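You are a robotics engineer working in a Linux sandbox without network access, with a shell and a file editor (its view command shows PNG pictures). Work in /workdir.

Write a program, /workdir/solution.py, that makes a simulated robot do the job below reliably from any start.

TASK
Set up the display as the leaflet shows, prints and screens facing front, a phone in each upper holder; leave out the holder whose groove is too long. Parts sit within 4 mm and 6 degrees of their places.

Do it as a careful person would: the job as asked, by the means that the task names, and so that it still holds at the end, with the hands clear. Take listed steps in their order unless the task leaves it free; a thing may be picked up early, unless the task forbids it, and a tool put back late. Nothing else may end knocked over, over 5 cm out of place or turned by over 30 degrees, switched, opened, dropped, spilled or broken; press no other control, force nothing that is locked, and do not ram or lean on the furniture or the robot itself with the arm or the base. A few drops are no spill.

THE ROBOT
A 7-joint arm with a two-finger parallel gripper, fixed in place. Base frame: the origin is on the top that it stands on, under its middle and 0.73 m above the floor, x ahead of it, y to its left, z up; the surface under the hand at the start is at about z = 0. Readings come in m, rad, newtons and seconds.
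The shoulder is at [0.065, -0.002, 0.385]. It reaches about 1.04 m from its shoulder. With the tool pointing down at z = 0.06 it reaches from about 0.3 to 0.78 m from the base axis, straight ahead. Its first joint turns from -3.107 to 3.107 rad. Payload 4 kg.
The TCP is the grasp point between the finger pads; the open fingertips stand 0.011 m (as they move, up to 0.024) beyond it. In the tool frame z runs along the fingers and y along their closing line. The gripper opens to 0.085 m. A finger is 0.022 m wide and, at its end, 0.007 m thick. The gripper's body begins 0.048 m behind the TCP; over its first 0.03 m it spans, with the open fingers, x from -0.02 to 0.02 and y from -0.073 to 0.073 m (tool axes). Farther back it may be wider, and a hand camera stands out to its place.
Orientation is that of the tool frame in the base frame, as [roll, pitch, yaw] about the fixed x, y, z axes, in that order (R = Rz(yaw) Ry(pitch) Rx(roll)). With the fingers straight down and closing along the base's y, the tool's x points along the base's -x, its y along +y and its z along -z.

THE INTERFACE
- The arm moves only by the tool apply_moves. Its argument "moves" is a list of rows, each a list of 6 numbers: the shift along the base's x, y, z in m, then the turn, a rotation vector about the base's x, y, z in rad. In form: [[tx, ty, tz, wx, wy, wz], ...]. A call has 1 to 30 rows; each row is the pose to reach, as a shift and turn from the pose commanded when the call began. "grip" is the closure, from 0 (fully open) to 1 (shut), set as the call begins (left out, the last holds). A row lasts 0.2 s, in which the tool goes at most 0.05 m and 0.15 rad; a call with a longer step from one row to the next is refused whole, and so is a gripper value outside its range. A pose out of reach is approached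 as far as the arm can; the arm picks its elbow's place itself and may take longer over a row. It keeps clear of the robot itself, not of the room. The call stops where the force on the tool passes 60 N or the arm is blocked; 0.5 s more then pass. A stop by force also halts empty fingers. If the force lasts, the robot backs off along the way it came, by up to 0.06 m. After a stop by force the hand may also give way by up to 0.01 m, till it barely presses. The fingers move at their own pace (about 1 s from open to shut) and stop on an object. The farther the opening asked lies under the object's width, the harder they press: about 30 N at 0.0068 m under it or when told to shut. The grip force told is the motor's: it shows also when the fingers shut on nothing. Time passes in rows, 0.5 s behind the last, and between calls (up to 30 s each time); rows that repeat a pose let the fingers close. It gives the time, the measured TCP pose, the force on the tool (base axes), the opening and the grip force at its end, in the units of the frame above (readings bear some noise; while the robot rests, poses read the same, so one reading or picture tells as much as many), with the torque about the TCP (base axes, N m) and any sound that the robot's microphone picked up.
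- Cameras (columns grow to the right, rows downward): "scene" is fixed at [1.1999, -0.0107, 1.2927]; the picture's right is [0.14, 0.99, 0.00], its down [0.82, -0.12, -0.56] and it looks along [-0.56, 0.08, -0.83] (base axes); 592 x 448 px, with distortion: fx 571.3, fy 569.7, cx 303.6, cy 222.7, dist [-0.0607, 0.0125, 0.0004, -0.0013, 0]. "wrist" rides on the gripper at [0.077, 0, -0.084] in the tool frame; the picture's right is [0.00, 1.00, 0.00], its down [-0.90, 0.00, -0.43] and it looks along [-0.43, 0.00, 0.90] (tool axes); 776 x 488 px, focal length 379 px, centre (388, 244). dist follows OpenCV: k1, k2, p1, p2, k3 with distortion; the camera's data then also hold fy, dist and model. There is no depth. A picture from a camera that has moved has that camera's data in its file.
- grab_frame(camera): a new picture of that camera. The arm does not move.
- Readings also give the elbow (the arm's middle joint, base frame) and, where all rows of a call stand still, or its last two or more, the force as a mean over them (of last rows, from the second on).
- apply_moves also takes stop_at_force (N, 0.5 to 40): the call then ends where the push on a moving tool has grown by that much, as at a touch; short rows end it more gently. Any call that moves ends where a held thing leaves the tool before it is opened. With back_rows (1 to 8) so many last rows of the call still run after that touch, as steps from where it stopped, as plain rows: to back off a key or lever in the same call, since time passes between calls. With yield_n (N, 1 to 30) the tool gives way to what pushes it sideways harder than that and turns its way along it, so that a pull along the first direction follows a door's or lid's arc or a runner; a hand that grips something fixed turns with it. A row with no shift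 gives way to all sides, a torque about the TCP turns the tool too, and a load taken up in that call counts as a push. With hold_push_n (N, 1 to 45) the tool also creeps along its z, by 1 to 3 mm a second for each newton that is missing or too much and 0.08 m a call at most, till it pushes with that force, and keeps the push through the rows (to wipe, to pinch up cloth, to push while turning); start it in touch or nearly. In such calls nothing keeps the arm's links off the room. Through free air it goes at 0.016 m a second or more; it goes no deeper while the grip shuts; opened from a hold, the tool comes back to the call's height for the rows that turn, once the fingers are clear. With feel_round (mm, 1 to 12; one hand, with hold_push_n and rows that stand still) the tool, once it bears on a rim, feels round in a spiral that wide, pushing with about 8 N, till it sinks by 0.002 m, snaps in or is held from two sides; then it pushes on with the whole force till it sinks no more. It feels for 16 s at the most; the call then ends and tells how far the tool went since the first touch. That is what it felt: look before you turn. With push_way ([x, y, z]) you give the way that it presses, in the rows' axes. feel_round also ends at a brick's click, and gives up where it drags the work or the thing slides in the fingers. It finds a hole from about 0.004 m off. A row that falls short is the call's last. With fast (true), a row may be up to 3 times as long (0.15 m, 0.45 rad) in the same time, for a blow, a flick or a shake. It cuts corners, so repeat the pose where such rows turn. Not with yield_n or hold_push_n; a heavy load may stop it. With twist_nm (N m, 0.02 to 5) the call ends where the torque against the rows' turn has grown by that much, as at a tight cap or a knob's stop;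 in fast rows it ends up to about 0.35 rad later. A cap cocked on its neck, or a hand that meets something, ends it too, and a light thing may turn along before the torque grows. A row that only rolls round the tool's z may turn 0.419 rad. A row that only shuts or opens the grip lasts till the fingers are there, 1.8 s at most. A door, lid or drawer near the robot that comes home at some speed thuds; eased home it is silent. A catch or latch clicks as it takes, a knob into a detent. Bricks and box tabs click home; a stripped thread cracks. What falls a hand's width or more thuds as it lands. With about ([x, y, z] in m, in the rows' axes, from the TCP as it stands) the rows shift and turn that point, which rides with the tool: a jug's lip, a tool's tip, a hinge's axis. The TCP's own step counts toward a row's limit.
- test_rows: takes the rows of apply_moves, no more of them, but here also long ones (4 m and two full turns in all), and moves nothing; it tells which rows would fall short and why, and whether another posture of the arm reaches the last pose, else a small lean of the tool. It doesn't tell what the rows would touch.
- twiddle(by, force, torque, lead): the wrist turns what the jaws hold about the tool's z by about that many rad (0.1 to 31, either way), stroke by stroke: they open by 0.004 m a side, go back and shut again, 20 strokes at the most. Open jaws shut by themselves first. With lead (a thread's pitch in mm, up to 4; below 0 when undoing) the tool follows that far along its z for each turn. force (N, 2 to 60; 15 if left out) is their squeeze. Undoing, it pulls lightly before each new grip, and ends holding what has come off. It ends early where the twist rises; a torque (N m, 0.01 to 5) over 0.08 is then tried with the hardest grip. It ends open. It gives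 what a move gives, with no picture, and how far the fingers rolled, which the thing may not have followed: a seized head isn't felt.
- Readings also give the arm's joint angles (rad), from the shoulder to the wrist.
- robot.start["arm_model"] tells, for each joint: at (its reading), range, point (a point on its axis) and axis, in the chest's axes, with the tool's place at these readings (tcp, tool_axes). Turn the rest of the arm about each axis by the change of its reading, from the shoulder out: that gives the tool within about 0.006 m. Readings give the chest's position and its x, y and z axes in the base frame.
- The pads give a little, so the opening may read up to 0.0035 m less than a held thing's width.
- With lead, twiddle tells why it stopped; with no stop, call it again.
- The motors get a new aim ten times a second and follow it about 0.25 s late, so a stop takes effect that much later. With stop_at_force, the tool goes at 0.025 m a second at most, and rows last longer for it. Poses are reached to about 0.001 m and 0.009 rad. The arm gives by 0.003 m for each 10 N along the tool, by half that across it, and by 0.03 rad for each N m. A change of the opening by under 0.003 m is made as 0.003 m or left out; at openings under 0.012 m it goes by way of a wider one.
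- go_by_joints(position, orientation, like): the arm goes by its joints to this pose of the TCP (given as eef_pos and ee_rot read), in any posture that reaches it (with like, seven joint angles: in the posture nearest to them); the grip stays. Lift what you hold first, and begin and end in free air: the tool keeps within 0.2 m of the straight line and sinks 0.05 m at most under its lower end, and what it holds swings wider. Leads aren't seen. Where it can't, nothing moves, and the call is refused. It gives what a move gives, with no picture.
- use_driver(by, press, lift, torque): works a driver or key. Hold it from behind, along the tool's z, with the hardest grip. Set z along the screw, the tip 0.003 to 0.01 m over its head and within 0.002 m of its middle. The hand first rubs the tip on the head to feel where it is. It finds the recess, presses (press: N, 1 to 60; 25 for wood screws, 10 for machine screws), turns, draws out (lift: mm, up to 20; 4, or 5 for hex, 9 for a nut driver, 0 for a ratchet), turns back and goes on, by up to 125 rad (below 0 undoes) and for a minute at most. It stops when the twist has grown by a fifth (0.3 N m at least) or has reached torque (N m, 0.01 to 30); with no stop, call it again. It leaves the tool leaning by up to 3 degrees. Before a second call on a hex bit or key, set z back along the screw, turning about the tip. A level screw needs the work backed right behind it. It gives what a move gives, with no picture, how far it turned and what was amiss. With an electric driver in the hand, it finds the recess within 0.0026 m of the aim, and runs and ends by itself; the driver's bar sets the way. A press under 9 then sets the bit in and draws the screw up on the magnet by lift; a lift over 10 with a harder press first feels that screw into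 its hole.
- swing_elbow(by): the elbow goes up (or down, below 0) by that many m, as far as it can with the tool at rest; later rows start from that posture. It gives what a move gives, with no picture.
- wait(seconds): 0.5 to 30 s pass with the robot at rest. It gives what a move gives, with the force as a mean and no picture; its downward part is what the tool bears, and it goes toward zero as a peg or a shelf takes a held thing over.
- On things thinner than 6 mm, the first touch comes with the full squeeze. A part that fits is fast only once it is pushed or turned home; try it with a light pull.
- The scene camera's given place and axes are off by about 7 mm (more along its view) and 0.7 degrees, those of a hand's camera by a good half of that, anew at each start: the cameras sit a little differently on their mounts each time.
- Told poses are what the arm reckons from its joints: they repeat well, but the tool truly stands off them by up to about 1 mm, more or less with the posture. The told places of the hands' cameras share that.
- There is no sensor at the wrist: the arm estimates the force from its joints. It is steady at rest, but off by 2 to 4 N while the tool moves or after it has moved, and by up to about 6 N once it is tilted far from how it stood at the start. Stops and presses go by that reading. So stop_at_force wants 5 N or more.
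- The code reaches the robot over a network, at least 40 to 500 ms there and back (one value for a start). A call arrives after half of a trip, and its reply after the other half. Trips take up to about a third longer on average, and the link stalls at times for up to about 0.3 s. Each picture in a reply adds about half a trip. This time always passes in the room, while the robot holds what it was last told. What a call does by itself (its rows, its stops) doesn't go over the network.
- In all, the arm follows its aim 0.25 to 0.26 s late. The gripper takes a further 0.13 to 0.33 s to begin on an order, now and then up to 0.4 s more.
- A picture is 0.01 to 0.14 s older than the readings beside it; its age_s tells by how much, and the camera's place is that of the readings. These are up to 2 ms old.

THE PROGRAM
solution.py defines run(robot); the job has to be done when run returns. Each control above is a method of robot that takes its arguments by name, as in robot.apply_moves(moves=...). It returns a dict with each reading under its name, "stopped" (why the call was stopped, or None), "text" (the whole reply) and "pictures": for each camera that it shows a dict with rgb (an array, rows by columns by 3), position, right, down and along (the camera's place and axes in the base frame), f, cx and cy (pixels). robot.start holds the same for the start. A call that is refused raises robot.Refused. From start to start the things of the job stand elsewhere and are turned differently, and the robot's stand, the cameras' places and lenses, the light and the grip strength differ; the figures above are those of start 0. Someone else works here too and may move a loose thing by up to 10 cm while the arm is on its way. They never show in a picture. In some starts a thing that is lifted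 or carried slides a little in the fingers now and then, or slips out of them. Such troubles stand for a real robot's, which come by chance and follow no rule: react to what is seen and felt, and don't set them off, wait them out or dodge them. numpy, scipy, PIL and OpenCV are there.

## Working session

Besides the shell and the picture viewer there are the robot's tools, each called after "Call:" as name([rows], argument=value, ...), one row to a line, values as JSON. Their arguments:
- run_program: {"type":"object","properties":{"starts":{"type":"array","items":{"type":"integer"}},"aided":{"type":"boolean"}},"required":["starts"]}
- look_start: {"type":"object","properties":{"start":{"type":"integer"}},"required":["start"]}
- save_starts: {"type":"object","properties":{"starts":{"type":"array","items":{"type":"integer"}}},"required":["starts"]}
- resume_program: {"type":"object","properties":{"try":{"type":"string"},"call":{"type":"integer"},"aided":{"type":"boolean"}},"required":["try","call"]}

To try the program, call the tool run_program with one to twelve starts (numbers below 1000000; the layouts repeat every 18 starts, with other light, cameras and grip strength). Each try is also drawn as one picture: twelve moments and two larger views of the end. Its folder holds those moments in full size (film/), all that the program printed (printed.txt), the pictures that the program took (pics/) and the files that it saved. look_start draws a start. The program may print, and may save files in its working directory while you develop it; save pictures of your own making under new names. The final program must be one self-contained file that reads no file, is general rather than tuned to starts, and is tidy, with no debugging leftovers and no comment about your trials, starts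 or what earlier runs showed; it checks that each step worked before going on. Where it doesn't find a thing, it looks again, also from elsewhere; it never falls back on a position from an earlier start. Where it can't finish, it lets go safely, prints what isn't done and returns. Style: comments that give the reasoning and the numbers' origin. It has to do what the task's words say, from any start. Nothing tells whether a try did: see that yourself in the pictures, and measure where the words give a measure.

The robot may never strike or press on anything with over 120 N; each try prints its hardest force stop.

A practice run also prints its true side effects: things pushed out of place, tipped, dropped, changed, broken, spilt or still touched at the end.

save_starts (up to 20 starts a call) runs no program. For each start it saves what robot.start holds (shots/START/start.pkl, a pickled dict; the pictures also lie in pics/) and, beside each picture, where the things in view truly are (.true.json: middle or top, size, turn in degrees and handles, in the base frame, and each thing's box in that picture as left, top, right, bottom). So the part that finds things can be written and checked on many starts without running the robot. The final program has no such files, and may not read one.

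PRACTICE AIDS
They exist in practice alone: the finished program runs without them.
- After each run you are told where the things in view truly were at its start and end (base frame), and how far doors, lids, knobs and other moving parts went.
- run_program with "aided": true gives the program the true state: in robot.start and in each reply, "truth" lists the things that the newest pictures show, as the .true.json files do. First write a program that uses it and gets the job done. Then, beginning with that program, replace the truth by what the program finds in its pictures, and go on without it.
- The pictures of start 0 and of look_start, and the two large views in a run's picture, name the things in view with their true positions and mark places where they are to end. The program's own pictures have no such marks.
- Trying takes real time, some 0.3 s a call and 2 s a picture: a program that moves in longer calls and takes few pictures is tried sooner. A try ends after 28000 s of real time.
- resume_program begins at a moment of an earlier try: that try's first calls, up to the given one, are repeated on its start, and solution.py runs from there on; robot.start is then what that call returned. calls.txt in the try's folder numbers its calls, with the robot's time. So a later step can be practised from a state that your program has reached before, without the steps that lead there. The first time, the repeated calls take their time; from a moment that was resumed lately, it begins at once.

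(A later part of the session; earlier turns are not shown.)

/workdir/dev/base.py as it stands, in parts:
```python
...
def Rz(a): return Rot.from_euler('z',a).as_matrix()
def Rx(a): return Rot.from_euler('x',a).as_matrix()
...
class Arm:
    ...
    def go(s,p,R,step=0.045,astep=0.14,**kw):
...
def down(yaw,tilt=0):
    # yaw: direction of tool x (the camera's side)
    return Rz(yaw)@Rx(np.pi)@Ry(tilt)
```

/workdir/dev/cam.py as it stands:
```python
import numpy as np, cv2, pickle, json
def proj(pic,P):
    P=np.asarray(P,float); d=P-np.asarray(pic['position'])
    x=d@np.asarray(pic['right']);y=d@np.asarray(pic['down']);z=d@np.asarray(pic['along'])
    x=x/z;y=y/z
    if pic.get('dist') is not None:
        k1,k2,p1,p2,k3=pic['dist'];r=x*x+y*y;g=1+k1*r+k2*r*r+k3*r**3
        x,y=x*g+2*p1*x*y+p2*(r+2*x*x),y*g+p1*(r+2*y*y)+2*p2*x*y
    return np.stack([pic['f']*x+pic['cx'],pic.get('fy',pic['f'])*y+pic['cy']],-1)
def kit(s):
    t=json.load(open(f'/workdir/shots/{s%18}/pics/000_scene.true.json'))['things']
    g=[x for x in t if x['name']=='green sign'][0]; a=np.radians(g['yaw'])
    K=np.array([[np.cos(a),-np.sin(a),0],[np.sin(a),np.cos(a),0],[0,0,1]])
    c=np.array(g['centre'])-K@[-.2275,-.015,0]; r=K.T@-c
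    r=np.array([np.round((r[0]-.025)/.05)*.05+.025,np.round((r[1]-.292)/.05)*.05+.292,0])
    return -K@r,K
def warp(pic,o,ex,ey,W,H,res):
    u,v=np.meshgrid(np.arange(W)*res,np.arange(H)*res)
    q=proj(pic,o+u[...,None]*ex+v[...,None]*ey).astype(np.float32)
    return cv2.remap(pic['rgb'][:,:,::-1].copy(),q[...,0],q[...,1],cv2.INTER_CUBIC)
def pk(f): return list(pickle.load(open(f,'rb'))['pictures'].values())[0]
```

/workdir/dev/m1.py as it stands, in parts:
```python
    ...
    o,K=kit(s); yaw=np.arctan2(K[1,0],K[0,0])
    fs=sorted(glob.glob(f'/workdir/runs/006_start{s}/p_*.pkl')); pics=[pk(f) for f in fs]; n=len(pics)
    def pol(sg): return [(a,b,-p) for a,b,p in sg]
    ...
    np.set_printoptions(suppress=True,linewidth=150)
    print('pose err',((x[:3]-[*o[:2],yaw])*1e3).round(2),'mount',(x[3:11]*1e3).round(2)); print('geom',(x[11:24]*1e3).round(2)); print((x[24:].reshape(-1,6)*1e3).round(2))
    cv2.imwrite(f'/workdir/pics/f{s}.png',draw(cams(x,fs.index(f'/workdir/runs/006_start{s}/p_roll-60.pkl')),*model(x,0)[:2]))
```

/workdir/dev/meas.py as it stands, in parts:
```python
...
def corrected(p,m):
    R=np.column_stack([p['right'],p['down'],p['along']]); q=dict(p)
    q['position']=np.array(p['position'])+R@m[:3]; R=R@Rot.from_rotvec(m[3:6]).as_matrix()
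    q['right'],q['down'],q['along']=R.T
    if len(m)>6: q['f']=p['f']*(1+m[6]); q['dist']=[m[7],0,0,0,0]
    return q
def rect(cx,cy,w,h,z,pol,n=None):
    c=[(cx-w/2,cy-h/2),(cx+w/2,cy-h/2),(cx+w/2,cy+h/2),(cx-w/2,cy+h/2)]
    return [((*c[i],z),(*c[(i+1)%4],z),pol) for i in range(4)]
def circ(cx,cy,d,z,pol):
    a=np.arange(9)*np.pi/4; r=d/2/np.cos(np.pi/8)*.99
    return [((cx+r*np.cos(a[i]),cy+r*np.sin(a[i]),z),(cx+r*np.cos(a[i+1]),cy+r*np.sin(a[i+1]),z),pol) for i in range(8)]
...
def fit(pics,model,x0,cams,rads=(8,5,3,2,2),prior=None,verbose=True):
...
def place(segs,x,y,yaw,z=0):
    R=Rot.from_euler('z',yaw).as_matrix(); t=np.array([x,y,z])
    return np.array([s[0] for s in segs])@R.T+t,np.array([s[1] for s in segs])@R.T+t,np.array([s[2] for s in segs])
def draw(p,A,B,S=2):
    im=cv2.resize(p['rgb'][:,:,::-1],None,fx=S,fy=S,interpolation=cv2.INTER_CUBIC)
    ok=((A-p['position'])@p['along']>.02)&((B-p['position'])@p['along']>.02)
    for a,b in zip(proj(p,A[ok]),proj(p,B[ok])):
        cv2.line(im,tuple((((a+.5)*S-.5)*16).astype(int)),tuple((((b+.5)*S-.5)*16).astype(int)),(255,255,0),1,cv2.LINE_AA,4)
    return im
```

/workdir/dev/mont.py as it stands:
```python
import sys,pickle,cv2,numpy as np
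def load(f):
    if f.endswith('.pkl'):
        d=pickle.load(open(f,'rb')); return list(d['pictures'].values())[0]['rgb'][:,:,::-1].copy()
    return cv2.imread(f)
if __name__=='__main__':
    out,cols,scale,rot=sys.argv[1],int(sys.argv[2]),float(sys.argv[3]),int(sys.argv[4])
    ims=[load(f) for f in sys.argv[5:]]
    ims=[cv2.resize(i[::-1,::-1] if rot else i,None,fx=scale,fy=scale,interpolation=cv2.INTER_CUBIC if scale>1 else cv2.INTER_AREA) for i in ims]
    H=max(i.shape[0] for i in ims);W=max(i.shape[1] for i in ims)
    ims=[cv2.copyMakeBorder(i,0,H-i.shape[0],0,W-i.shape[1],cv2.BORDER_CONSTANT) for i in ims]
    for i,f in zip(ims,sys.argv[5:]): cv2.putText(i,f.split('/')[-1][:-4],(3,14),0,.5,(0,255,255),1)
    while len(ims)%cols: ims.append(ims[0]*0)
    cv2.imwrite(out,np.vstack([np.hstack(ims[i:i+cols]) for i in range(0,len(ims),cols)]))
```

```bash
cd /workdir && cat runs/007_start0/log.txt; R=runs/007_start0;  python3 dev/mont.py pics/m1.png 2 1 0 $R/g20.pkl $R/g70.pkl $R/g86.pkl $R/g100.pkl
```

```text
arrive   t 6.3 cmd [0. 0. 0.] err [-0.36  0.2   0.3 ] rot [ 2. -4. -0.] F [-0.3  3.2  0.6] 
wait     t 7.5 cmd [0. 0. 0.] err [-0.15  0.27  0.7 ] rot [-0. -4. -0.] F [0.1 3.5 0.4] 
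wait     t 8.6 cmd [0. 0. 0.] err [-0.15  0.27  0.7 ] rot [-0. -4. -0.] F [0.1 3.4 0.4] 
rep      t 9.4 cmd [0. 0. 0.] err [-0.15  0.27  0.7 ] rot [-0. -4. -0.] F [0.1 3.4 0.3] 
rep      t 10.2 cmd [0. 0. 0.] err [-0.15  0.27  0.7 ] rot [-0. -4. -0.] F [0.1 3.4 0.4] 
x        t 11.0 cmd [ 0.2 -0.   0. ] err [-0.35  0.27  0.7 ] rot [-0. -4. -0.] F [-0.1  3.5  0.3] 
x        t 11.8 cmd [ 0.4 -0.   0. ] err [-0.55  0.27  0.7 ] rot [-0. -4. -0.] F [0.1 3.3 0.3] 
x        t 12.6 cmd [ 0.6 -0.   0. ] err [-0.75  0.27  0.7 ] rot [-0. -4. -0.] F [0.  3.4 0.4] 
x        t 13.4 cmd [ 0.8 -0.   0. ] err [-0.24 -0.44  0.4 ] rot [-0. -4. -0.] F [-0.6  2.1  1. ] 
x        t 14.2 cmd [ 1. -0.  0.] err [-0.52 -0.36  0.3 ] rot [-0. -6. -0.] F [-0.7  2.   0.9] 
-x       t 15.1 cmd [ 0.7 -0.   0. ] err [-0.22 -0.36  0.4 ] rot [-0. -6. -0.] F [-0.8  2.   1. ] 
-x       t 15.9 cmd [ 0.4 -0.   0. ] err [ 0.08 -0.36  0.4 ] rot [-0. -6. -0.] F [-0.6  2.1  1. ] 
-x       t 16.7 cmd [0.1 0.  0. ] err [-0.18  0.48  0.3 ] rot [-0. -6. -0.] F [0.  1.7 0.7] 
-x       t 17.5 cmd [-0.2  0.   0. ] err [-0.66 -0.29  0.4 ] rot [-0. -4. -0.] F [-0.6  1.2 -0.2] 
y        t 18.5 cmd [-0.2  0.3  0. ] err [-0.66 -0.59  0.3 ] rot [-0. -6. -0.] F [-0.6  1.3 -0.2] 
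y        t 19.3 cmd [-0.2  0.6  0. ] err [-0.09 -0.33  0.3 ] rot [-0. -6. -0.] F [0.  1.4 0.9] 
y        t 20.1 cmd [-0.2  0.9  0. ] err [-0.59 -0.7   0.2 ] rot [-0. -6. -0.] F [0.1 1.7 0.6] 
y        t 20.9 cmd [-0.2  1.2  0. ] err [-1.08  0.06  0.1 ] rot [-0. -6. -0.] F [-1.4  2.1 -1. ] 
z        t 21.7 cmd [-0.2  1.2 -2. ] err [-0.52 -0.36 -0.1 ] rot [-0. -6. -0.] F [ 0.3  1.6 -0.4] 
z        t 22.5 cmd [-0.2  1.2 -4. ] err [-0.66 -0.5  -0.2 ] rot [-0. -4. -0.] F [0.1 0.9 0.8] 
z        t 23.4 cmd [-0.2  1.2 -6. ] err [-0.59 -0.15  0.4 ] rot [-0. -6. -0.] F [-1.4  0.8  0.9] 
z        t 24.2 cmd [-0.2  1.2 -8. ] err [-0.52 -0.08  0.2 ] rot [-0. -6. -0.] F [ 0.7 -0.2 -0.4] 
zslow    t 26.2 cmd [ -0.2   1.2 -14. ] err [-0.8   0.06  0.1 ] rot [-0. -6. -0.] F [-2.3  0.5  0.4] 
zslow    t 28.2 cmd [ -0.2   1.2 -20. ] err [0.12 0.27 0.5 ] rot [-0. -6. -0.] F [-1.2  1.6  0.4] 
zslow    t 30.2 cmd [ -0.2   1.2 -26. ] err [-0.45 -0.01  0.1 ] rot [-0. -6. -0.] F [-0.6  1.4  0.9] 
zsf      t 31.6 cmd [ -0.2   1.2 -32. ] err [-0.52 -0.22  0.  ] rot [-0. -6. -0.] F [-0.9  1.1  1.1] 
zsf      t 33.0 cmd [ -0.2   1.2 -38. ] err [-0.31 -0.01 -0.1 ] rot [-0. -6. -0.] F [-0.3 -0.4  0.5] 
zsf      t 34.4 cmd [ -0.2   1.2 -44. ] err [-0.38 -0.22 -0.5 ] rot [-0. -6. -0.] F [-0.8  1.4  0.7] 
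wait     t 36.0 cmd [ -0.2   1.2 -44. ] err [-0.66 -0.36 -0.2 ] rot [-0. -6. -0.] F [-0.9  1.4  0.8] 
up       t 36.8 cmd [ -0.2   1.2 -14. ] err [-0.66 -0.36  0.1 ] rot [-4. -4. -0.] F [-0.5  0.8 -1.2] 
wait     t 38.4 cmd [ -0.2   1.2 -14. ] err [-0.66 -0.08 -0.6 ] rot [-0. -5. -0.] F [-0.4  1.2 -1.1] 
0.2 0.0684 0.1 39.6
0.5 0.0424 0.2 41.2
0.7 0.0252 0.1 42.6
0.8 0.0172 0.0 43.8
0.86 0.0123 0.2 45.0
0.93 0.0064 0.0 46.4
1 0.0 24.1 47.6
```

View /workdir/pics/m1.png

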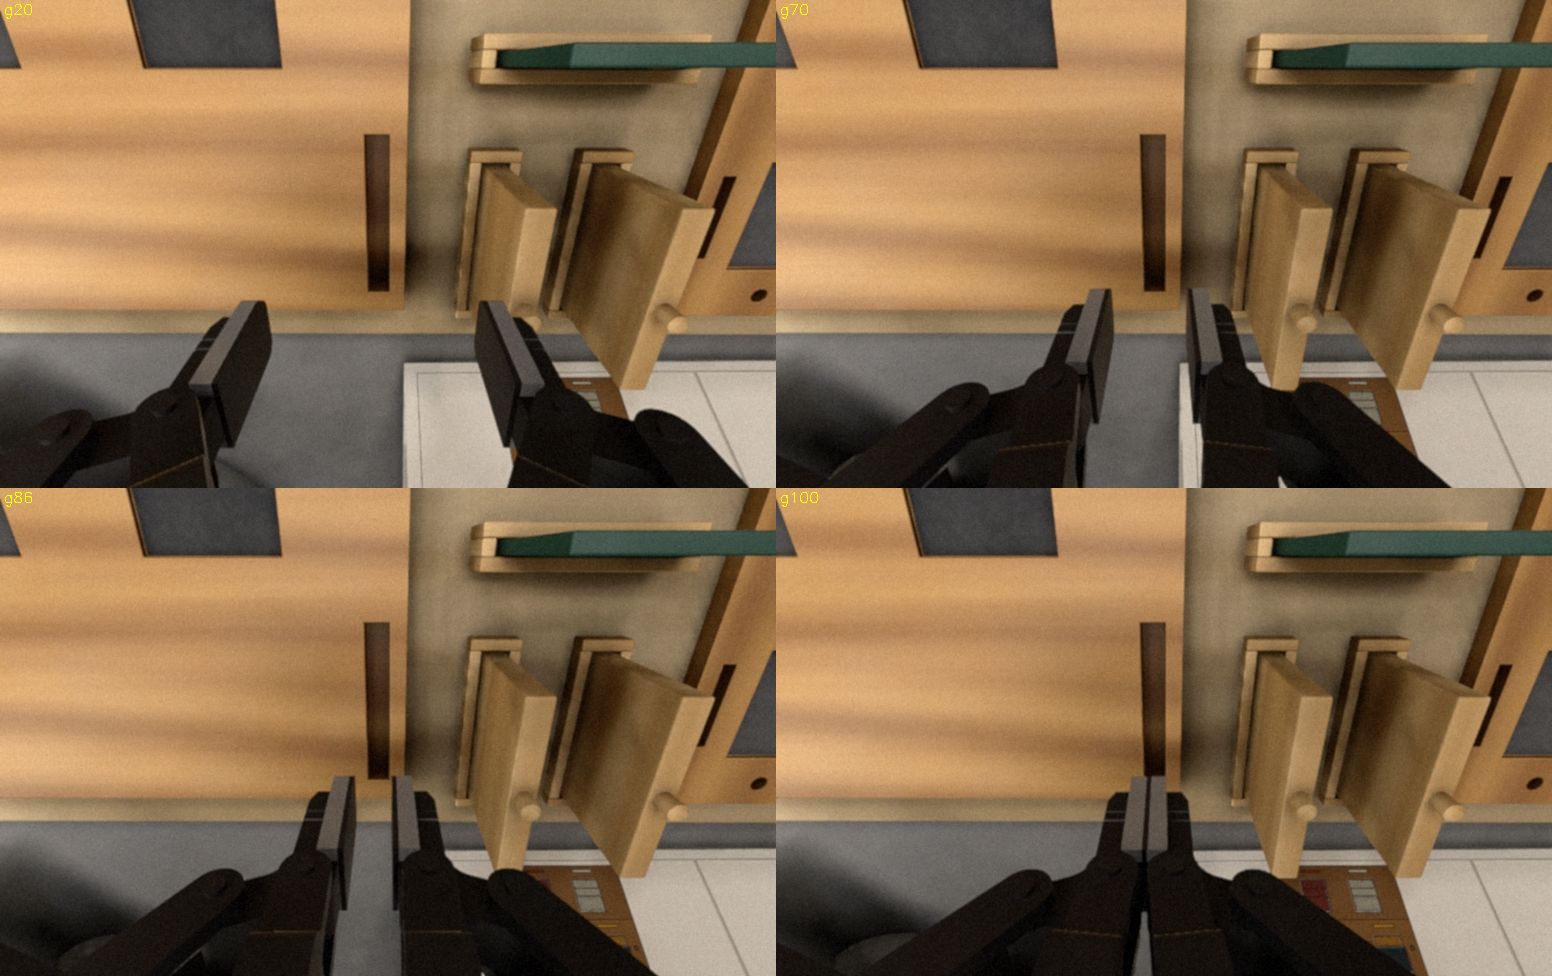

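```bash
cd /workdir/dev && cat > m2.py <<'E'
from meas import *
import glob
np.set_printoptions(suppress=True,linewidth=170)
def plinth(g):
    W,D,sx,sy,sw,sl,px,py,pw,pl,ty,tl,tw,pz=g
    s=rect(0,0,W,D,.03,0)
    for k in(-1,1): s+=rect(k*sx,sy,sw,sl,.03,1)+rect(k*px,py,pw,pl,pz,1)+rect(k*px,ty,tl,tw,.03,1)
    return s
g0=np.array([.3,.245,.135,.0635,.013,.091,.06,-.05,.064,.078,-.108,.049,.007,.029])
def shelf(g):
    W,D,z,hx,hy,hd,px,py,pw,pl,pz,ty,tl,tw,bl,bw,bz,sl,sw=g
    s=rect(0,0,W,D,z,0)+rect(0,hy,bl,bw,bz,0)+rect(0,hy,sl,sw,bz,1)
    for k in(-1,1): s+=circ(k*hx,hy,hd,z,1)+rect(k*px,py,pw,pl,pz,1)+rect(k*px,ty,tl,tw,z,1)
    return s
h0=np.array([.3,.118,.024,.135,0,.0095,.085,.012,.064,.078,.023,-.046,.049,.007,.091,.028,.046,.081,.007])
mounts={}
for s in (0,1):
    o,K=kit(s); yaw=np.arctan2(K[1,0],K[0,0])
    fs=sorted(glob.glob(f'/workdir/runs/006_start{s}/p_*.pkl')); n1=len(fs); fs+=sorted(glob.glob(f'/workdir/runs/006_start{s}/s_*.pkl')); pics=[pk(f) for f in fs]; n=len(pics)
    sp=o+K@[-.368,-.02,0]
    x=np.r_[o[:2],yaw,np.zeros(8),g0,sp[:2],yaw+np.pi/2,h0,np.zeros(6*n)]
    x[3:9]=[[4.8,.42,-1.21,4.5,2.67,-1.79],[-2.54,2.06,-7.63,-2.92,3.91,-2.17]][s]; x[3:9]*=1e-3
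    model=lambda x,k:place(plinth(x[11:25]),*x[:3]) if k<n1 else place(shelf(x[28:47]),*x[25:28])
    def cams(x,k):
        c=corrected(pics[k],x[3:11]); e=x[47+6*k:53+6*k]; c['position']=c['position']+e[:3]
        R=Rot.from_rotvec(e[3:]).as_matrix()
        for a in('right','down','along'): c[a]=R@c[a]
        return c
    x=fit(pics,model,x,cams,rads=(6,4,3,2,2),verbose=False,prior=lambda x:np.r_[(x[11:25]-g0)*1e3,(x[28:47]-h0)*1e3,(x[11:13]-g0[:2])*1e5,x[10]*1e4,x[47:]*np.tile([2e3]*3+[1e3]*3,n)])
    print('pose err',((x[:3]-[*o[:2],yaw])*1e3).round(2),'mount',(x[3:11]*1e3).round(2)); print('plinth',(x[11:25]*1e3).round(2)); print('shelf',(x[28:47]*1e3).round(2),(K.T@[*(x[25:27]-o[:2]),0]*1e3).round(2))
    mounts[s]=x[3:11]
    if s==0:
        k=fs.index(f'/workdir/runs/006_start{s}/s_t1.pkl'); im=draw(cams(x,k),*model(x,k)[:2],S=4); cv2.imwrite('/workdir/pics/f0.png',im[500:1400,500:2000])
pickle.dump(mounts,open('mounts.pkl','wb'))
E
python3 m2.py
```

```text
pose err [-0.08 -0.31  1.41] mount [ 4.85  0.33 -1.11  3.89  1.95  0.06  1.22 -0.  ]
plinth [ 300.    245.    135.04   63.63   12.43   90.63   60.11  -50.02   63.92   77.87 -107.84   48.9     6.96   30.15]
shelf [300.27 118.12  23.66 135.21  -0.07   8.76  85.14  11.82  63.92  77.79  24.11 -46.1   48.99   7.23  92.31  27.81  45.85  80.81   6.79] [-368.07  -19.41    0.  ]
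pose err [-0.17  0.46  0.47] mount [-2.43  1.87 -8.57 -3.95  2.96  0.13  0.95  0.  ]
plinth [ 300.    245.    135.12   63.66   12.73   90.95   60.15  -49.96   64.2    78.23 -107.9    49.23    7.2    30.01]
shelf [299.82 118.    23.87 135.07  -0.15   9.2   85.1   11.85  63.98  78.11  24.01 -46.14  49.15   7.36  92.1   27.7   45.95  81.07   7.11] [-367.6   -20.64    0.  ]
```

View /workdir/pics/f0.png

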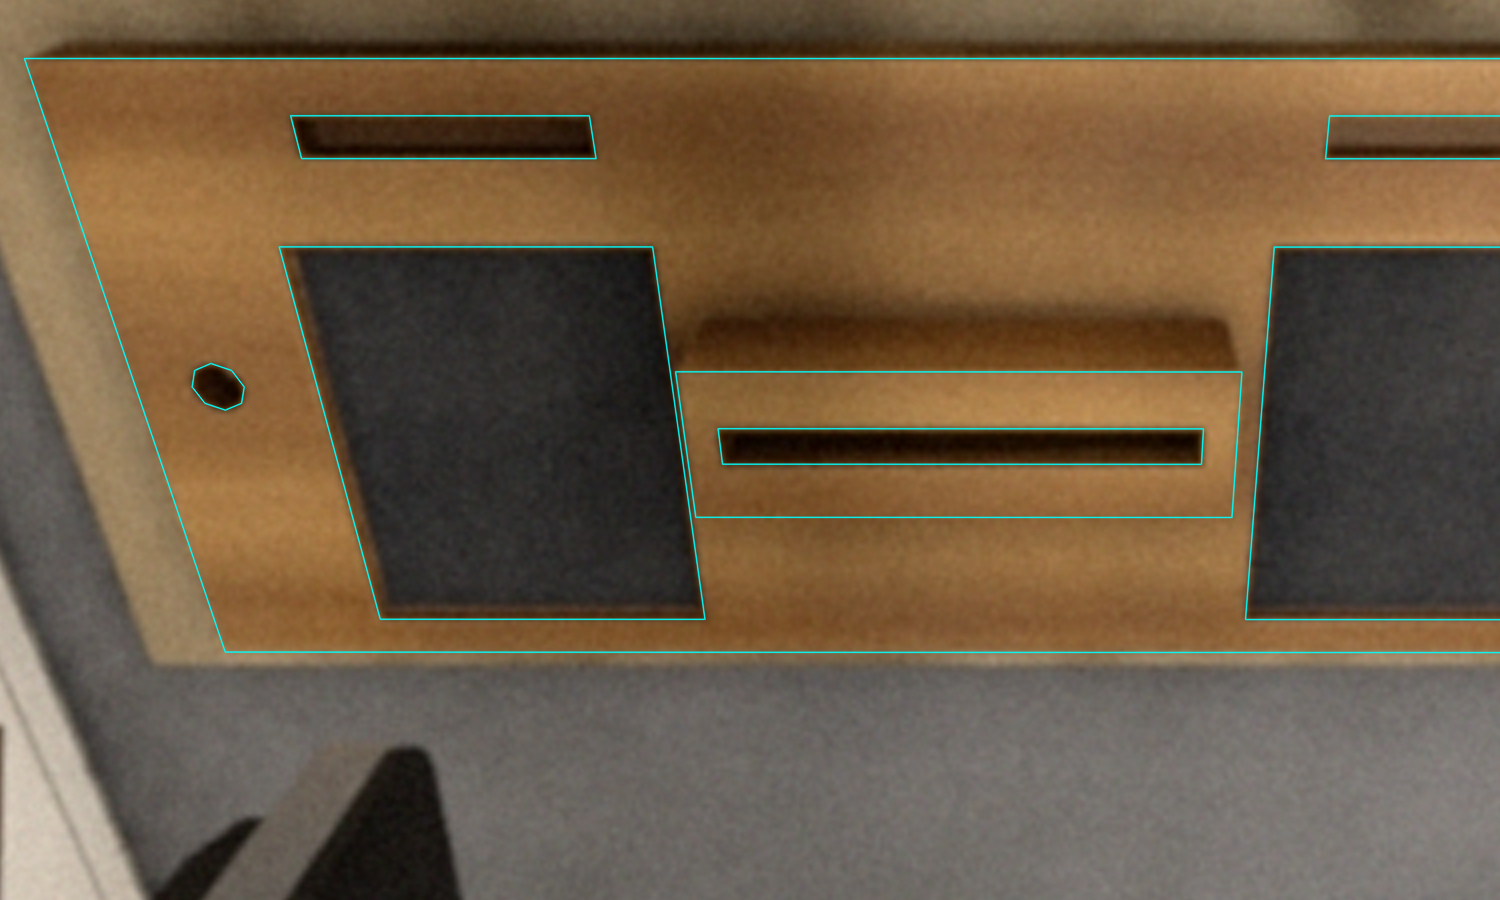

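```bash
cd /workdir/dev && cat > m3.py <<'E'
from meas import *
m=pickle.load(open('mounts.pkl','rb'))[0][:6]
o,K=kit(0)
def grid(im,x0,y0,res,sx,sy,step=.01):
    H,W=im.shape[:2]
    for v in np.arange(-60,60)*step:
        u=int(round((v-x0)/res*sx))
        if 0<=u<W: im[::4,u]=(255,255,0); cv2.putText(im,'%d'%round(v*1e3),(u+2,12),0,.4,(0,255,255))
        u=int(round((v-y0)/res*sy))
        if 0<=u<H: im[u,::4]=(255,255,0); cv2.putText(im,'%d'%round(v*1e3),(2,u-2),0,.4,(0,255,255))
    return im
p=corrected(pk('../runs/005_start0/hold_side.pkl'),m)
res=.00014
c=np.array([.069,.512,.012])
a=grid(warp(p,c+K@[.03,-.05,.05],K[:,1],-K[:,2],720,400,res),-.05,.05,res,1,-1)
c=np.array([.144,.588,.012])
b=grid(warp(p,c+K@[.03,-.05,.05],K[:,1],-K[:,2],720,400,res),-.05,.05,res,1,-1)
# fingers in the tool frame: camera nominal
def toolcam(p):
    q=dict(p); s,c=.4305,.9026
    q['position']=np.array([.077,0,-.084]);q['right']=np.array([0,1.,0]);q['down']=np.array([-c,0,-s]);q['along']=np.array([-s,0,c]); return corrected(q,m)
f=[]
for n in ('g70','g20'):
    p=toolcam(pk(f'../runs/007_start0/{n}.pkl')); p['rgb']=(255*(p['rgb']/255.)**.6).astype(np.uint8)
    f.append(grid(warp(p,np.array([.011,-.05,.03]),np.array([0,1,0]),np.array([0,0,-1]),720,480,res),-.05,.03,res,1,-1))
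cv2.imwrite('../pics/m1.png',np.vstack([np.hstack([a,b]),np.hstack(f)]))
E
python3 m3.py; cd ..; python3 - <<'E'
import cv2,pickle,numpy as np
a=[]
for s,(x,y) in ((7,(392,75)),(17,(310,320)),(16,(105,110)),(4,(280,230)),(5,(545,140)),(0,(420,62))):
    im=pickle.load(open(f'shots/{s}/start.pkl','rb'))['pictures']['scene']['rgb'][:,:,::-1]
    im=cv2.copyMakeBorder(im,70,70,70,70,0)[y:y+140,x:x+140]; im=(255*(im/255.)**.7).astype(np.uint8)
    a.append(cv2.resize(im,None,fx=3.4,fy=3.4,interpolation=cv2.INTER_CUBIC))
cv2.imwrite('pics/m2.png',np.vstack([np.hstack(a[:3]),np.hstack(a[3:])]))
E
```

```text
(no output)
```

View /workdir/pics/m1.png

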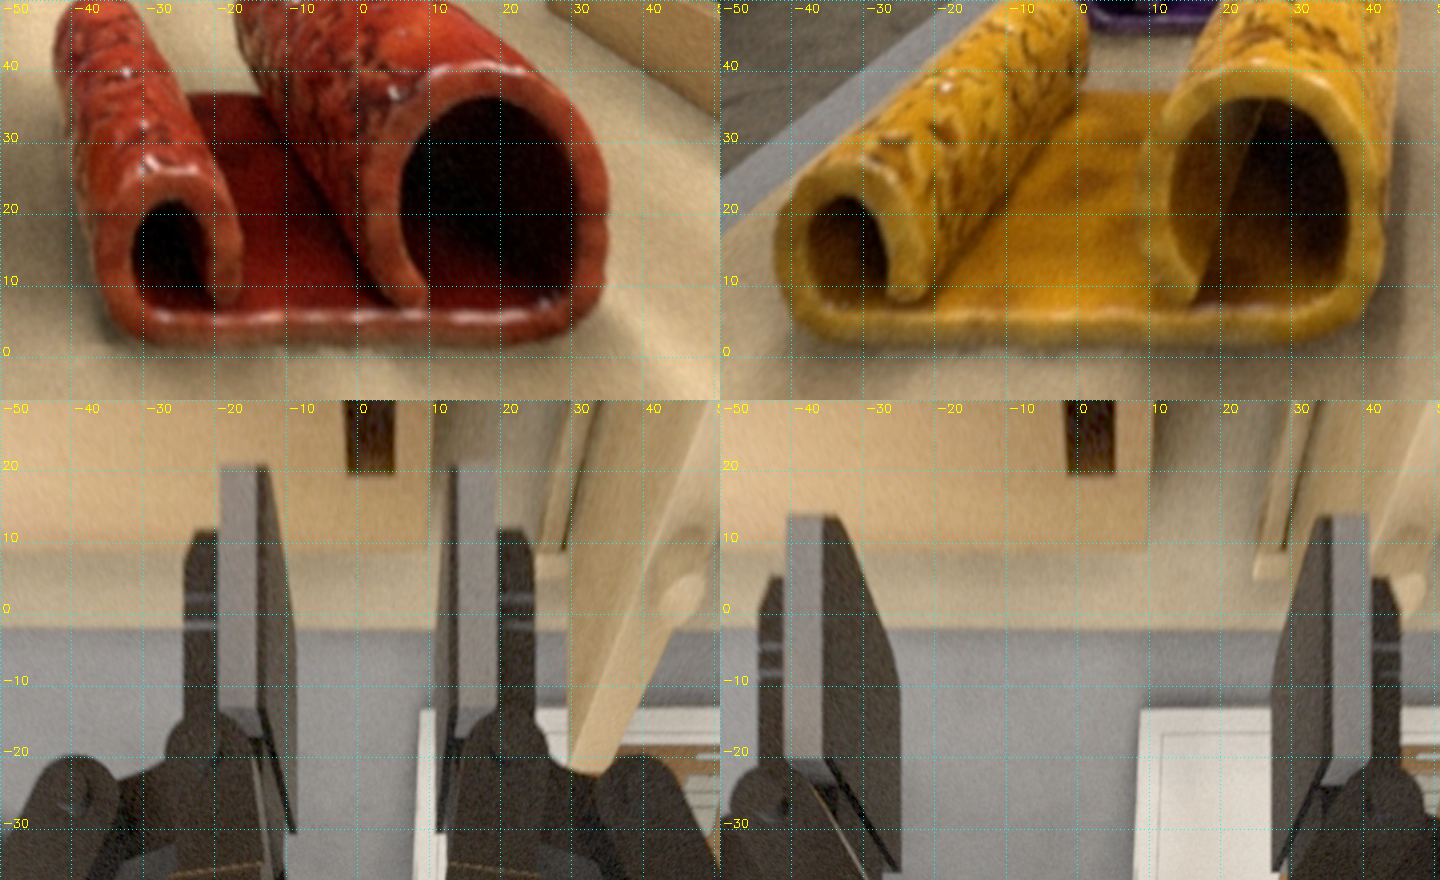

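View /workdir/pics/m2.png

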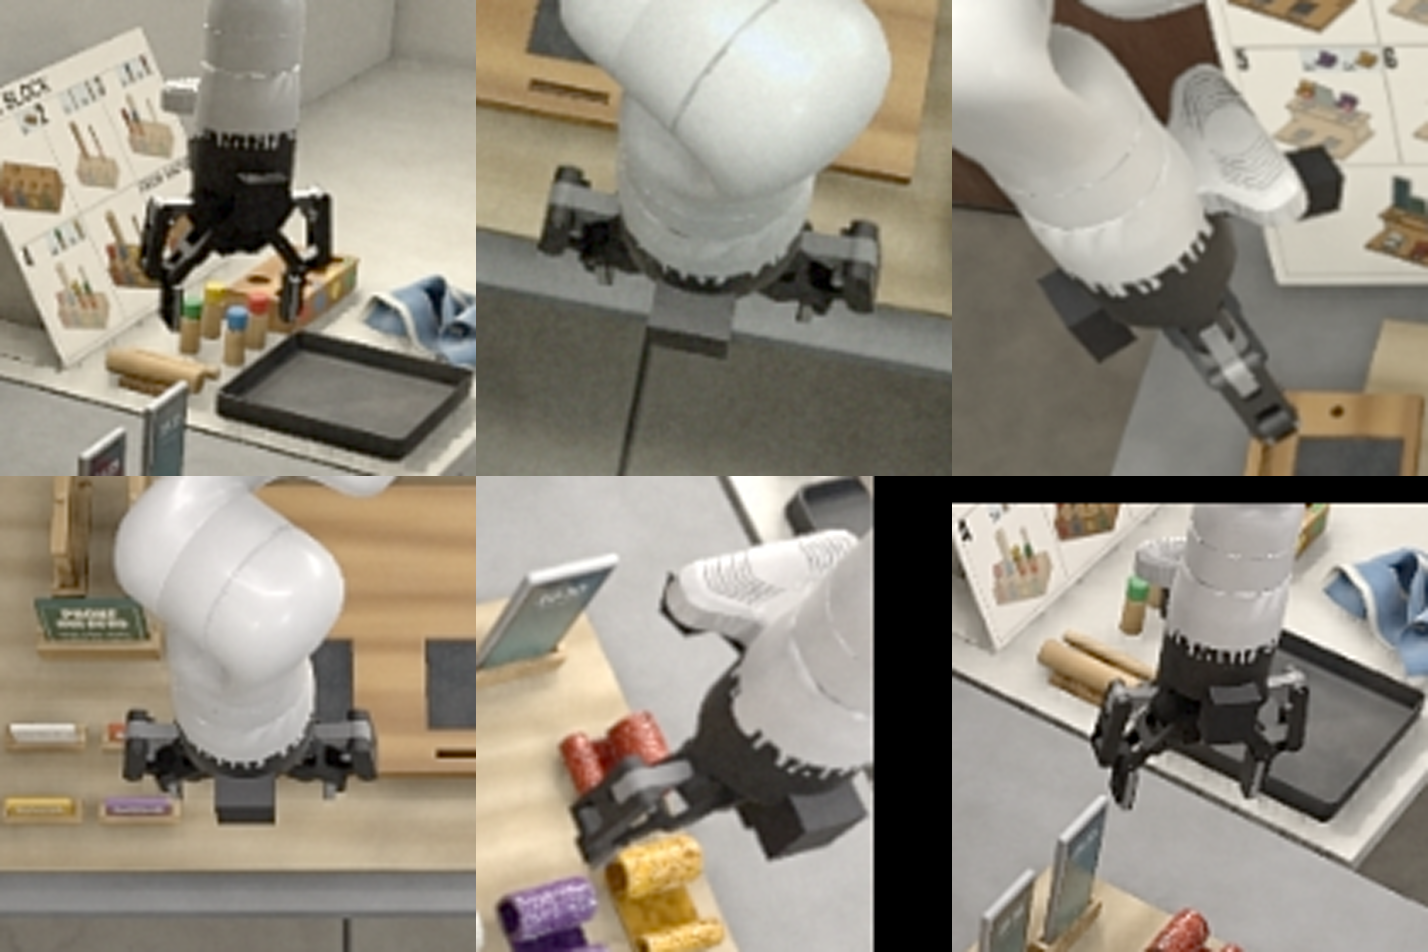

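```bash
cd /workdir && python3 - <<'E'
import pickle,numpy as np,glob
from scipy.spatial.transform import Rotation as Rot
np.set_printoptions(suppress=True,precision=2,linewidth=160)
def f(d,p):
    R=Rot.from_euler('xyz',d['ee_rot']).as_matrix(); C=np.column_stack([p['right'],p['down'],p['along']])
    return np.r_[R.T@(p['position']-np.array(d['eef_pos']))*1e3,np.degrees(np.arcsin((R.T@C)[[0,1,2],[2,2,0]]))]
a=np.array([f(d,d['pictures']['wrist']) for d in [pickle.load(open(f'shots/{s}/start.pkl','rb')) for s in range(18)]]); print(a.mean(0),a.std(0))
a=np.array([f(d['read'],d['pictures']['wrist']) for d in [pickle.load(open(s,'rb')) for s in glob.glob('runs/006_start*/*.pkl')]]); print(a.mean(0),a.std(0))
E
cat dev/base.py > solution.py; cat >> solution.py <<'E'
def run(robot):
    a=Arm(robot)
    g=[t for t in robot.start['truth'] if t['name']=='green sign'][0]
    yaw=np.radians(g['yaw']);K=Rz(yaw); o=np.array(g['centre'])-K@[-.2275,-.015,0]; o[2]=0
    P=lambda x,y,z:o+K@np.array([x,y,z])
    Y=lambda d,t=0:down(yaw+np.radians(d),np.radians(t))
    f=open('log.txt','w')
    np.set_printoptions(suppress=True,linewidth=150,precision=2)
    a.go(P(0,-.1,.3),Y(0)); a.go(P(0,-.1,.3),Y(-90))
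    def test(tag,p,R):
        d=p-a.p; w=Rot.from_matrix(R@a.R.T).as_rotvec()
        r=robot.test_rows(moves=[list(d*[.5,.5,0])+list(w),list(d*[1,1,0])+list(w),list(d)+list(w)])
        wr=p-.3095*R[:,2]
        print(tag,'wrist %.3f'%np.linalg.norm(wr-[.065,0,.385]),{k:v for k,v in r.items() if k not in('pictures','truth','text')},r['text'][:330],file=f)
    for t in (10,17,25): test('riser%d'%t,P(.135,.0635,.09),Y(-90,-t))
    for t in (14,18): test('holder%d'%t,P(.085,.0755,.125),K@Rx(np.radians(t))@K.T@Y(0))
    test('holder180',P(.085,.0755,.125),K@Rx(np.radians(18))@K.T@Y(180))
    for t in (10,20,30): test('phone%d'%t,P(.085,.11,.24),Y(-90,-t))
    test('phonepick',P(.24,.095,.145),Y(-90,-35))
    test('shelf',P(0,.0635,.135),Y(180,-20));test('shelf',P(0,.0635,.135),Y(0,20))
    def log(tag,r):
        print('%-6s t %.1f'%(tag,r['clock']),'cmd',K.T@(a.p-o)*1e3,'meas',K.T@(np.array(r['eef_pos'])-o)*1e3,'F',np.array(r['force']),r['stopped'] or '',file=f)
    log('near',a.go(P(0,-.05,.06),Y(-90),grip=1))
    for z in (.056,.055,.054,.053,.052,.051,.050,.049,.048): log('z',a.go(P(0,-.05,z),Y(-90)))
    log('up',a.go(P(0,-.05,.06),Y(-90)))
    r=a.go(P(0,-.05,.045),Y(-90),step=.0007,stop_at_force=5); log('sf',r); print(r['text'][:400],file=f)
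    log('rep',a.go(a.p,a.R))
    log('+10',a.go(a.p+[0,0,.01],a.R))
    f.close()
E
```

```text
[ 76.95   0.03 -85.   -25.51   0.01  -0.01] [0.25 0.31 0.2  0.06 0.05 0.06]
[ 76.81  -0.02 -84.96 -25.49   0.03  -0.02] [0.26 0.21 0.18 0.08 0.04 0.06]
```

Call:
run_program(starts=[17], aided=true)

```text
start 17: the program ran to its end; ended at 22 s after 28 calls; force stops 0; side effects: none; picture: runs/008_start17/film.png
truly, at the start (base frame, m): display riser middle [0.212, -0.38, 0.057], turned 90.0 degrees; display riser middle [0.212, -0.322, 0.057], turned 90.0 degrees; display shelf middle [0.312, -0.493, 0.029], turned 180.0 degrees; green sign middle [0.307, -0.353, 0.062], turned 90.0 degrees; dummy phone middle [0.197, 0.115, 0.085], turned 90.0 degrees; yellow phone holder middle [0.31, 0.085, 0.033], turned 0.0 degrees; yellow name tile middle [0.442, -0.393, 0.027], turned 90.0 degrees; dummy phone middle [0.197, 0.23, 0.085], turned 90.0 degrees; purple phone holder middle [0.42, 0.175, 0.033], turned 0.0 degrees; purple name tile middle [0.442, -0.318, 0.027], turned 90.0 degrees; white phone holder middle [0.42, 0.085, 0.033], turned 0.0 degrees; white name tile middle [0.382, -0.393, 0.027], turned 90.0 degrees; red phone holder middle [0.31, 0.265, 0.032], turned 0.0 degrees; red name tile middle [0.382, -0.318, 0.027], turned 90.0 degrees; display ware board middle [0.312, -0.125, 0.021], turned 90.0 degrees; display plinth middle [0.292, -0.125, 0.021], turned 90.0 degrees
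truly, at the end (base frame, m): display riser middle [0.212, -0.38, 0.057], turned 90.0 degrees; display riser middle [0.212, -0.322, 0.057], turned 90.0 degrees; display shelf middle [0.312, -0.493, 0.029], turned 180.0 degrees; green sign middle [0.307, -0.353, 0.062], turned 90.0 degrees; dummy phone middle [0.197, 0.115, 0.085], turned 90.0 degrees; yellow phone holder middle [0.31, 0.085, 0.033], turned 0.0 degrees; yellow name tile middle [0.442, -0.393, 0.027], turned 90.0 degrees; dummy phone middle [0.197, 0.23, 0.085], turned 90.0 degrees; purple phone holder middle [0.42, 0.175, 0.033], turned 0.0 degrees; purple name tile middle [0.442, -0.318, 0.027], turned 90.0 degrees; white phone holder middle [0.42, 0.085, 0.033], turned 0.0 degrees; white name tile middle [0.382, -0.393, 0.027], turned 90.0 degrees; red name tile middle [0.382, -0.318, 0.027], turned 90.0 degrees; display ware board middle [0.312, -0.125, 0.021], turned 90.0 degrees; display plinth middle [0.292, -0.125, 0.021], turned 90.0 degrees; long yellow phone holder middle [0.417, 0.265, 0.033], turned 0.0 degrees
go [ 0.39 -0.13  0.3 ] [-0. -0. -0.] [ 0.41  1.36  2.23  1.99 -1.06  2.05 -3.06] None
go [ 0.34 -0.12  0.06] [-0. -0. -0.] [ 0.45  1.67  1.64  2.36 -1.59  1.69 -2.93] None
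go [ 0.34 -0.12  0.05] [-0. -0.  0.] [ 0.45  1.68  1.63  2.36 -1.61  1.68 -2.93] None
go [ 0.34 -0.12  0.05] [-0. -0.  0.] [ 0.45  1.68  1.63  2.36 -1.61  1.68 -2.93] None
go [ 0.34 -0.12  0.05] [-0. -0.  0.] [ 0.45  1.68  1.62  2.36 -1.61  1.68 -2.93] None
go [ 0.34 -0.12  0.05] [-0.   -0.    0.01] [ 0.45  1.68  1.62  2.36 -1.61  1.68 -2.93] None
go [ 0.34 -0.12  0.06] [-0. -0. -0.] [ 0.45  1.66  1.64  2.36 -1.59  1.68 -2.93] None
go [ 0.34 -0.12  0.04] [-0.   -0.    0.01] [ 0.45  1.67  1.62  2.36 -1.61  1.68 -2.93] stopped in row 12: the force on the tool changed by as much as was asked; the commanded pose now lies on the row's line, as far along as the tool got
go [ 0.34 -0.12  0.04] [-0.   -0.    0.01] [ 0.45  1.67  1.62  2.36 -1.61  1.68 -2.93] None
go [ 0.34 -0.12  0.06] [-0.   -0.    0.01] [ 0.45  1.65  1.65  2.36 -1.57  1.68 -2.92] None
```

```bash
cd /workdir && cat runs/008_start17/log.txt
```

```text
riser10 wrist 0.218 {'stopped': None, 'would fall short': "row 2, 3 (row 2: the arm would meet the robot's body; short by 0.024 m and 0.0 rad; no clear posture reaches the last pose from here; it does with the tool turned by [0.035, 0.262, 0.0] rad about the base axes)"} would fall short: row 2, 3 (row 2: the arm would meet the robot's body; short by 0.024 m and 0.0 rad; no clear posture reaches the last pose from here; it does with the tool turned by [0.035, 0.262, 0.0] rad about the base axes)
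riser17 wrist 0.254 {'stopped': None, 'would fall short': "row 2, 3 (row 2: the arm would meet the robot's body; short by 0.024 m and 0.0 rad; another posture of the arm reaches the last pose)"} would fall short: row 2, 3 (row 2: the arm would meet the robot's body; short by 0.024 m and 0.0 rad; another posture of the arm reaches the last pose)
riser25 wrist 0.295 {'stopped': None, 'would fall short': 'row 1, 2, 3 (row 1: joint 6, 7 at its end (1 is at the shoulder); short by 0.058 m and 0.244 rad; another posture of the arm reaches the last pose)'} would fall short: row 1, 2, 3 (row 1: joint 6, 7 at its end (1 is at the shoulder); short by 0.058 m and 0.244 rad; another posture of the arm reaches the last pose)
holder14 wrist 0.233 {'stopped': None, 'would fall short': "row 2, 3 (row 2: the arm would meet the robot's body; short by 0.003 m and 0.0 rad; another posture of the arm reaches the last pose)"} would fall short: row 2, 3 (row 2: the arm would meet the robot's body; short by 0.003 m and 0.0 rad; another posture of the arm reaches the last pose)
holder18 wrist 0.253 {'stopped': None, 'every row is in reach': ''} every row is in reach
holder180 wrist 0.253 {'stopped': None, 'would fall short': 'row 1, 2, 3 (row 1: joint 6, 7 at its end (1 is at the shoulder); short by 0.096 m and 1.588 rad; another posture of the arm reaches the last pose)'} would fall short: row 1, 2, 3 (row 1: joint 6, 7 at its end (1 is at the shoulder); short by 0.096 m and 1.588 rad; another posture of the arm reaches the last pose)
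phone10 wrist 0.237 {'stopped': None, 'would fall short': "row 2, 3 (row 2: the arm would meet the robot's body; short by 0.061 m and 0.0 rad; another posture of the arm reaches the last pose)"} would fall short: row 2, 3 (row 2: the arm would meet the robot's body; short by 0.061 m and 0.0 rad; another posture of the arm reaches the last pose)
phone20 wrist 0.269 {'stopped': None, 'would fall short': "row 2, 3 (row 2: the arm would meet the robot's body; short by 0.037 m and 0.0 rad; another posture of the arm reaches the last pose)"} would fall short: row 2, 3 (row 2: the arm would meet the robot's body; short by 0.037 m and 0.0 rad; another posture of the arm reaches the last pose)
phone30 wrist 0.301 {'stopped': None, 'would fall short': "row 2, 3 (row 2: the arm would meet the robot's body; short by 0.018 m and 0.0 rad; another posture of the arm reaches the last pose)"} would fall short: row 2, 3 (row 2: the arm would meet the robot's body; short by 0.018 m and 0.0 rad; another posture of the arm reaches the last pose)
phonepick wrist 0.330 {'stopped': None, 'would fall short': 'row 1, 2, 3 (row 1: joint 6, 7 at its end (1 is at the shoulder); short by 0.144 m and 0.576 rad; another posture of the arm reaches the last pose)'} would fall short: row 1, 2, 3 (row 1: joint 6, 7 at its end (1 is at the shoulder); short by 0.144 m and 0.576 rad; another posture of the arm reaches the last pose)
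shelf wrist 0.286 {'stopped': None, 'would fall short': 'row 1, 2, 3 (row 1: joint 6, 7 at its end (1 is at the shoulder); short by 0.08 m and 1.588 rad; another posture of the arm reaches the last pose)'} would fall short: row 1, 2, 3 (row 1: joint 6, 7 at its end (1 is at the shoulder); short by 0.08 m and 1.588 rad; another posture of the arm reaches the last pose)
shelf wrist 0.286 {'stopped': None, 'every row is in reach': ''} every row is in reach
near   t 8.2 cmd [  0. -50.  60.] meas [ -0.2 -47.7  59.2] F [ 0.9 -1.  -0.1] 
z      t 9.1 cmd [  0. -50.  56.] meas [ -0.5 -48.1  55.1] F [-0.2  0.6  1.4] 
z      t 10.0 cmd [  0. -50.  55.] meas [ -0.2 -48.3  54. ] F [0.1 0.8 1.2] 
z      t 10.9 cmd [  0. -50.  54.] meas [ -0.2 -48.4  54. ] F [0.1 0.9 1.3] 
z      t 11.8 cmd [  0. -50.  53.] meas [ -0.2 -48.6  53.8] F [0.3 1.  3.7] 
z      t 12.7 cmd [  0. -50.  52.] meas [ -0.3 -48.6  53.8] F [-0.8  1.1  7.1] 
z      t 13.5 cmd [  0. -50.  51.] meas [ -0.3 -48.6  53.8] F [-1.2  1.3 10. ] 
z      t 14.4 cmd [  0. -50.  50.] meas [ -0.3 -48.6  53.8] F [-1.7  1.5 12.7] 
z      t 15.3 cmd [  0. -50.  49.] meas [ -0.3 -48.6  53.8] F [-2.3  1.5 15.4] 
z      t 16.2 cmd [  0. -50.  48.] meas [ -0.3 -48.6  53.7] F [-2.8  1.6 18.3] 
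up     t 17.1 cmd [  0. -50.  60.] meas [ -0.3 -47.3  58.7] F [-0.8 -0.8 -0.2] 
sf     t 20.1 cmd [  0. -50.  45.] meas [ -0.7 -47.9  54. ] F [ 0.9 -1.8  1.1] stopped in row 12: the force on the tool changed by as much as was asked; the commanded pose now lies on the row's line, as far along as the tool got
clock: 20.1
eef_pos: [0.3399, -0.1262, 0.054]
ee_rot: [3.14, 0.002, 1.449]
force: [0.9, -1.8, 1.1]
wrist_torque: [0.23, 0.09, -0.03]
width: 0.0
grip_force: 16.1
joint angles: [0.449, 1.674, 1.623, 2.358, -1.607, 1.679, -2.93]
elbow: [0.4419, 0.1701, 0.335]
joints allow a turn about the tool's z of: [0.0, -5.934]
chest position: [-0.0, -0.0001, 0.3848]
chest axes: [[1.0, 0.0, 0.0], [0.0, 1.0, 0.0],
rep    t 21.0 cmd [  0. -50.  45.] meas [ -0.7 -47.9  54.1] F [ 1.  -1.7  1. ] 
+10    t 21.9 cmd [  0. -50.  55.] meas [ -0.4 -47.6  63.8] F [-1.   0.8  0.6] 
```

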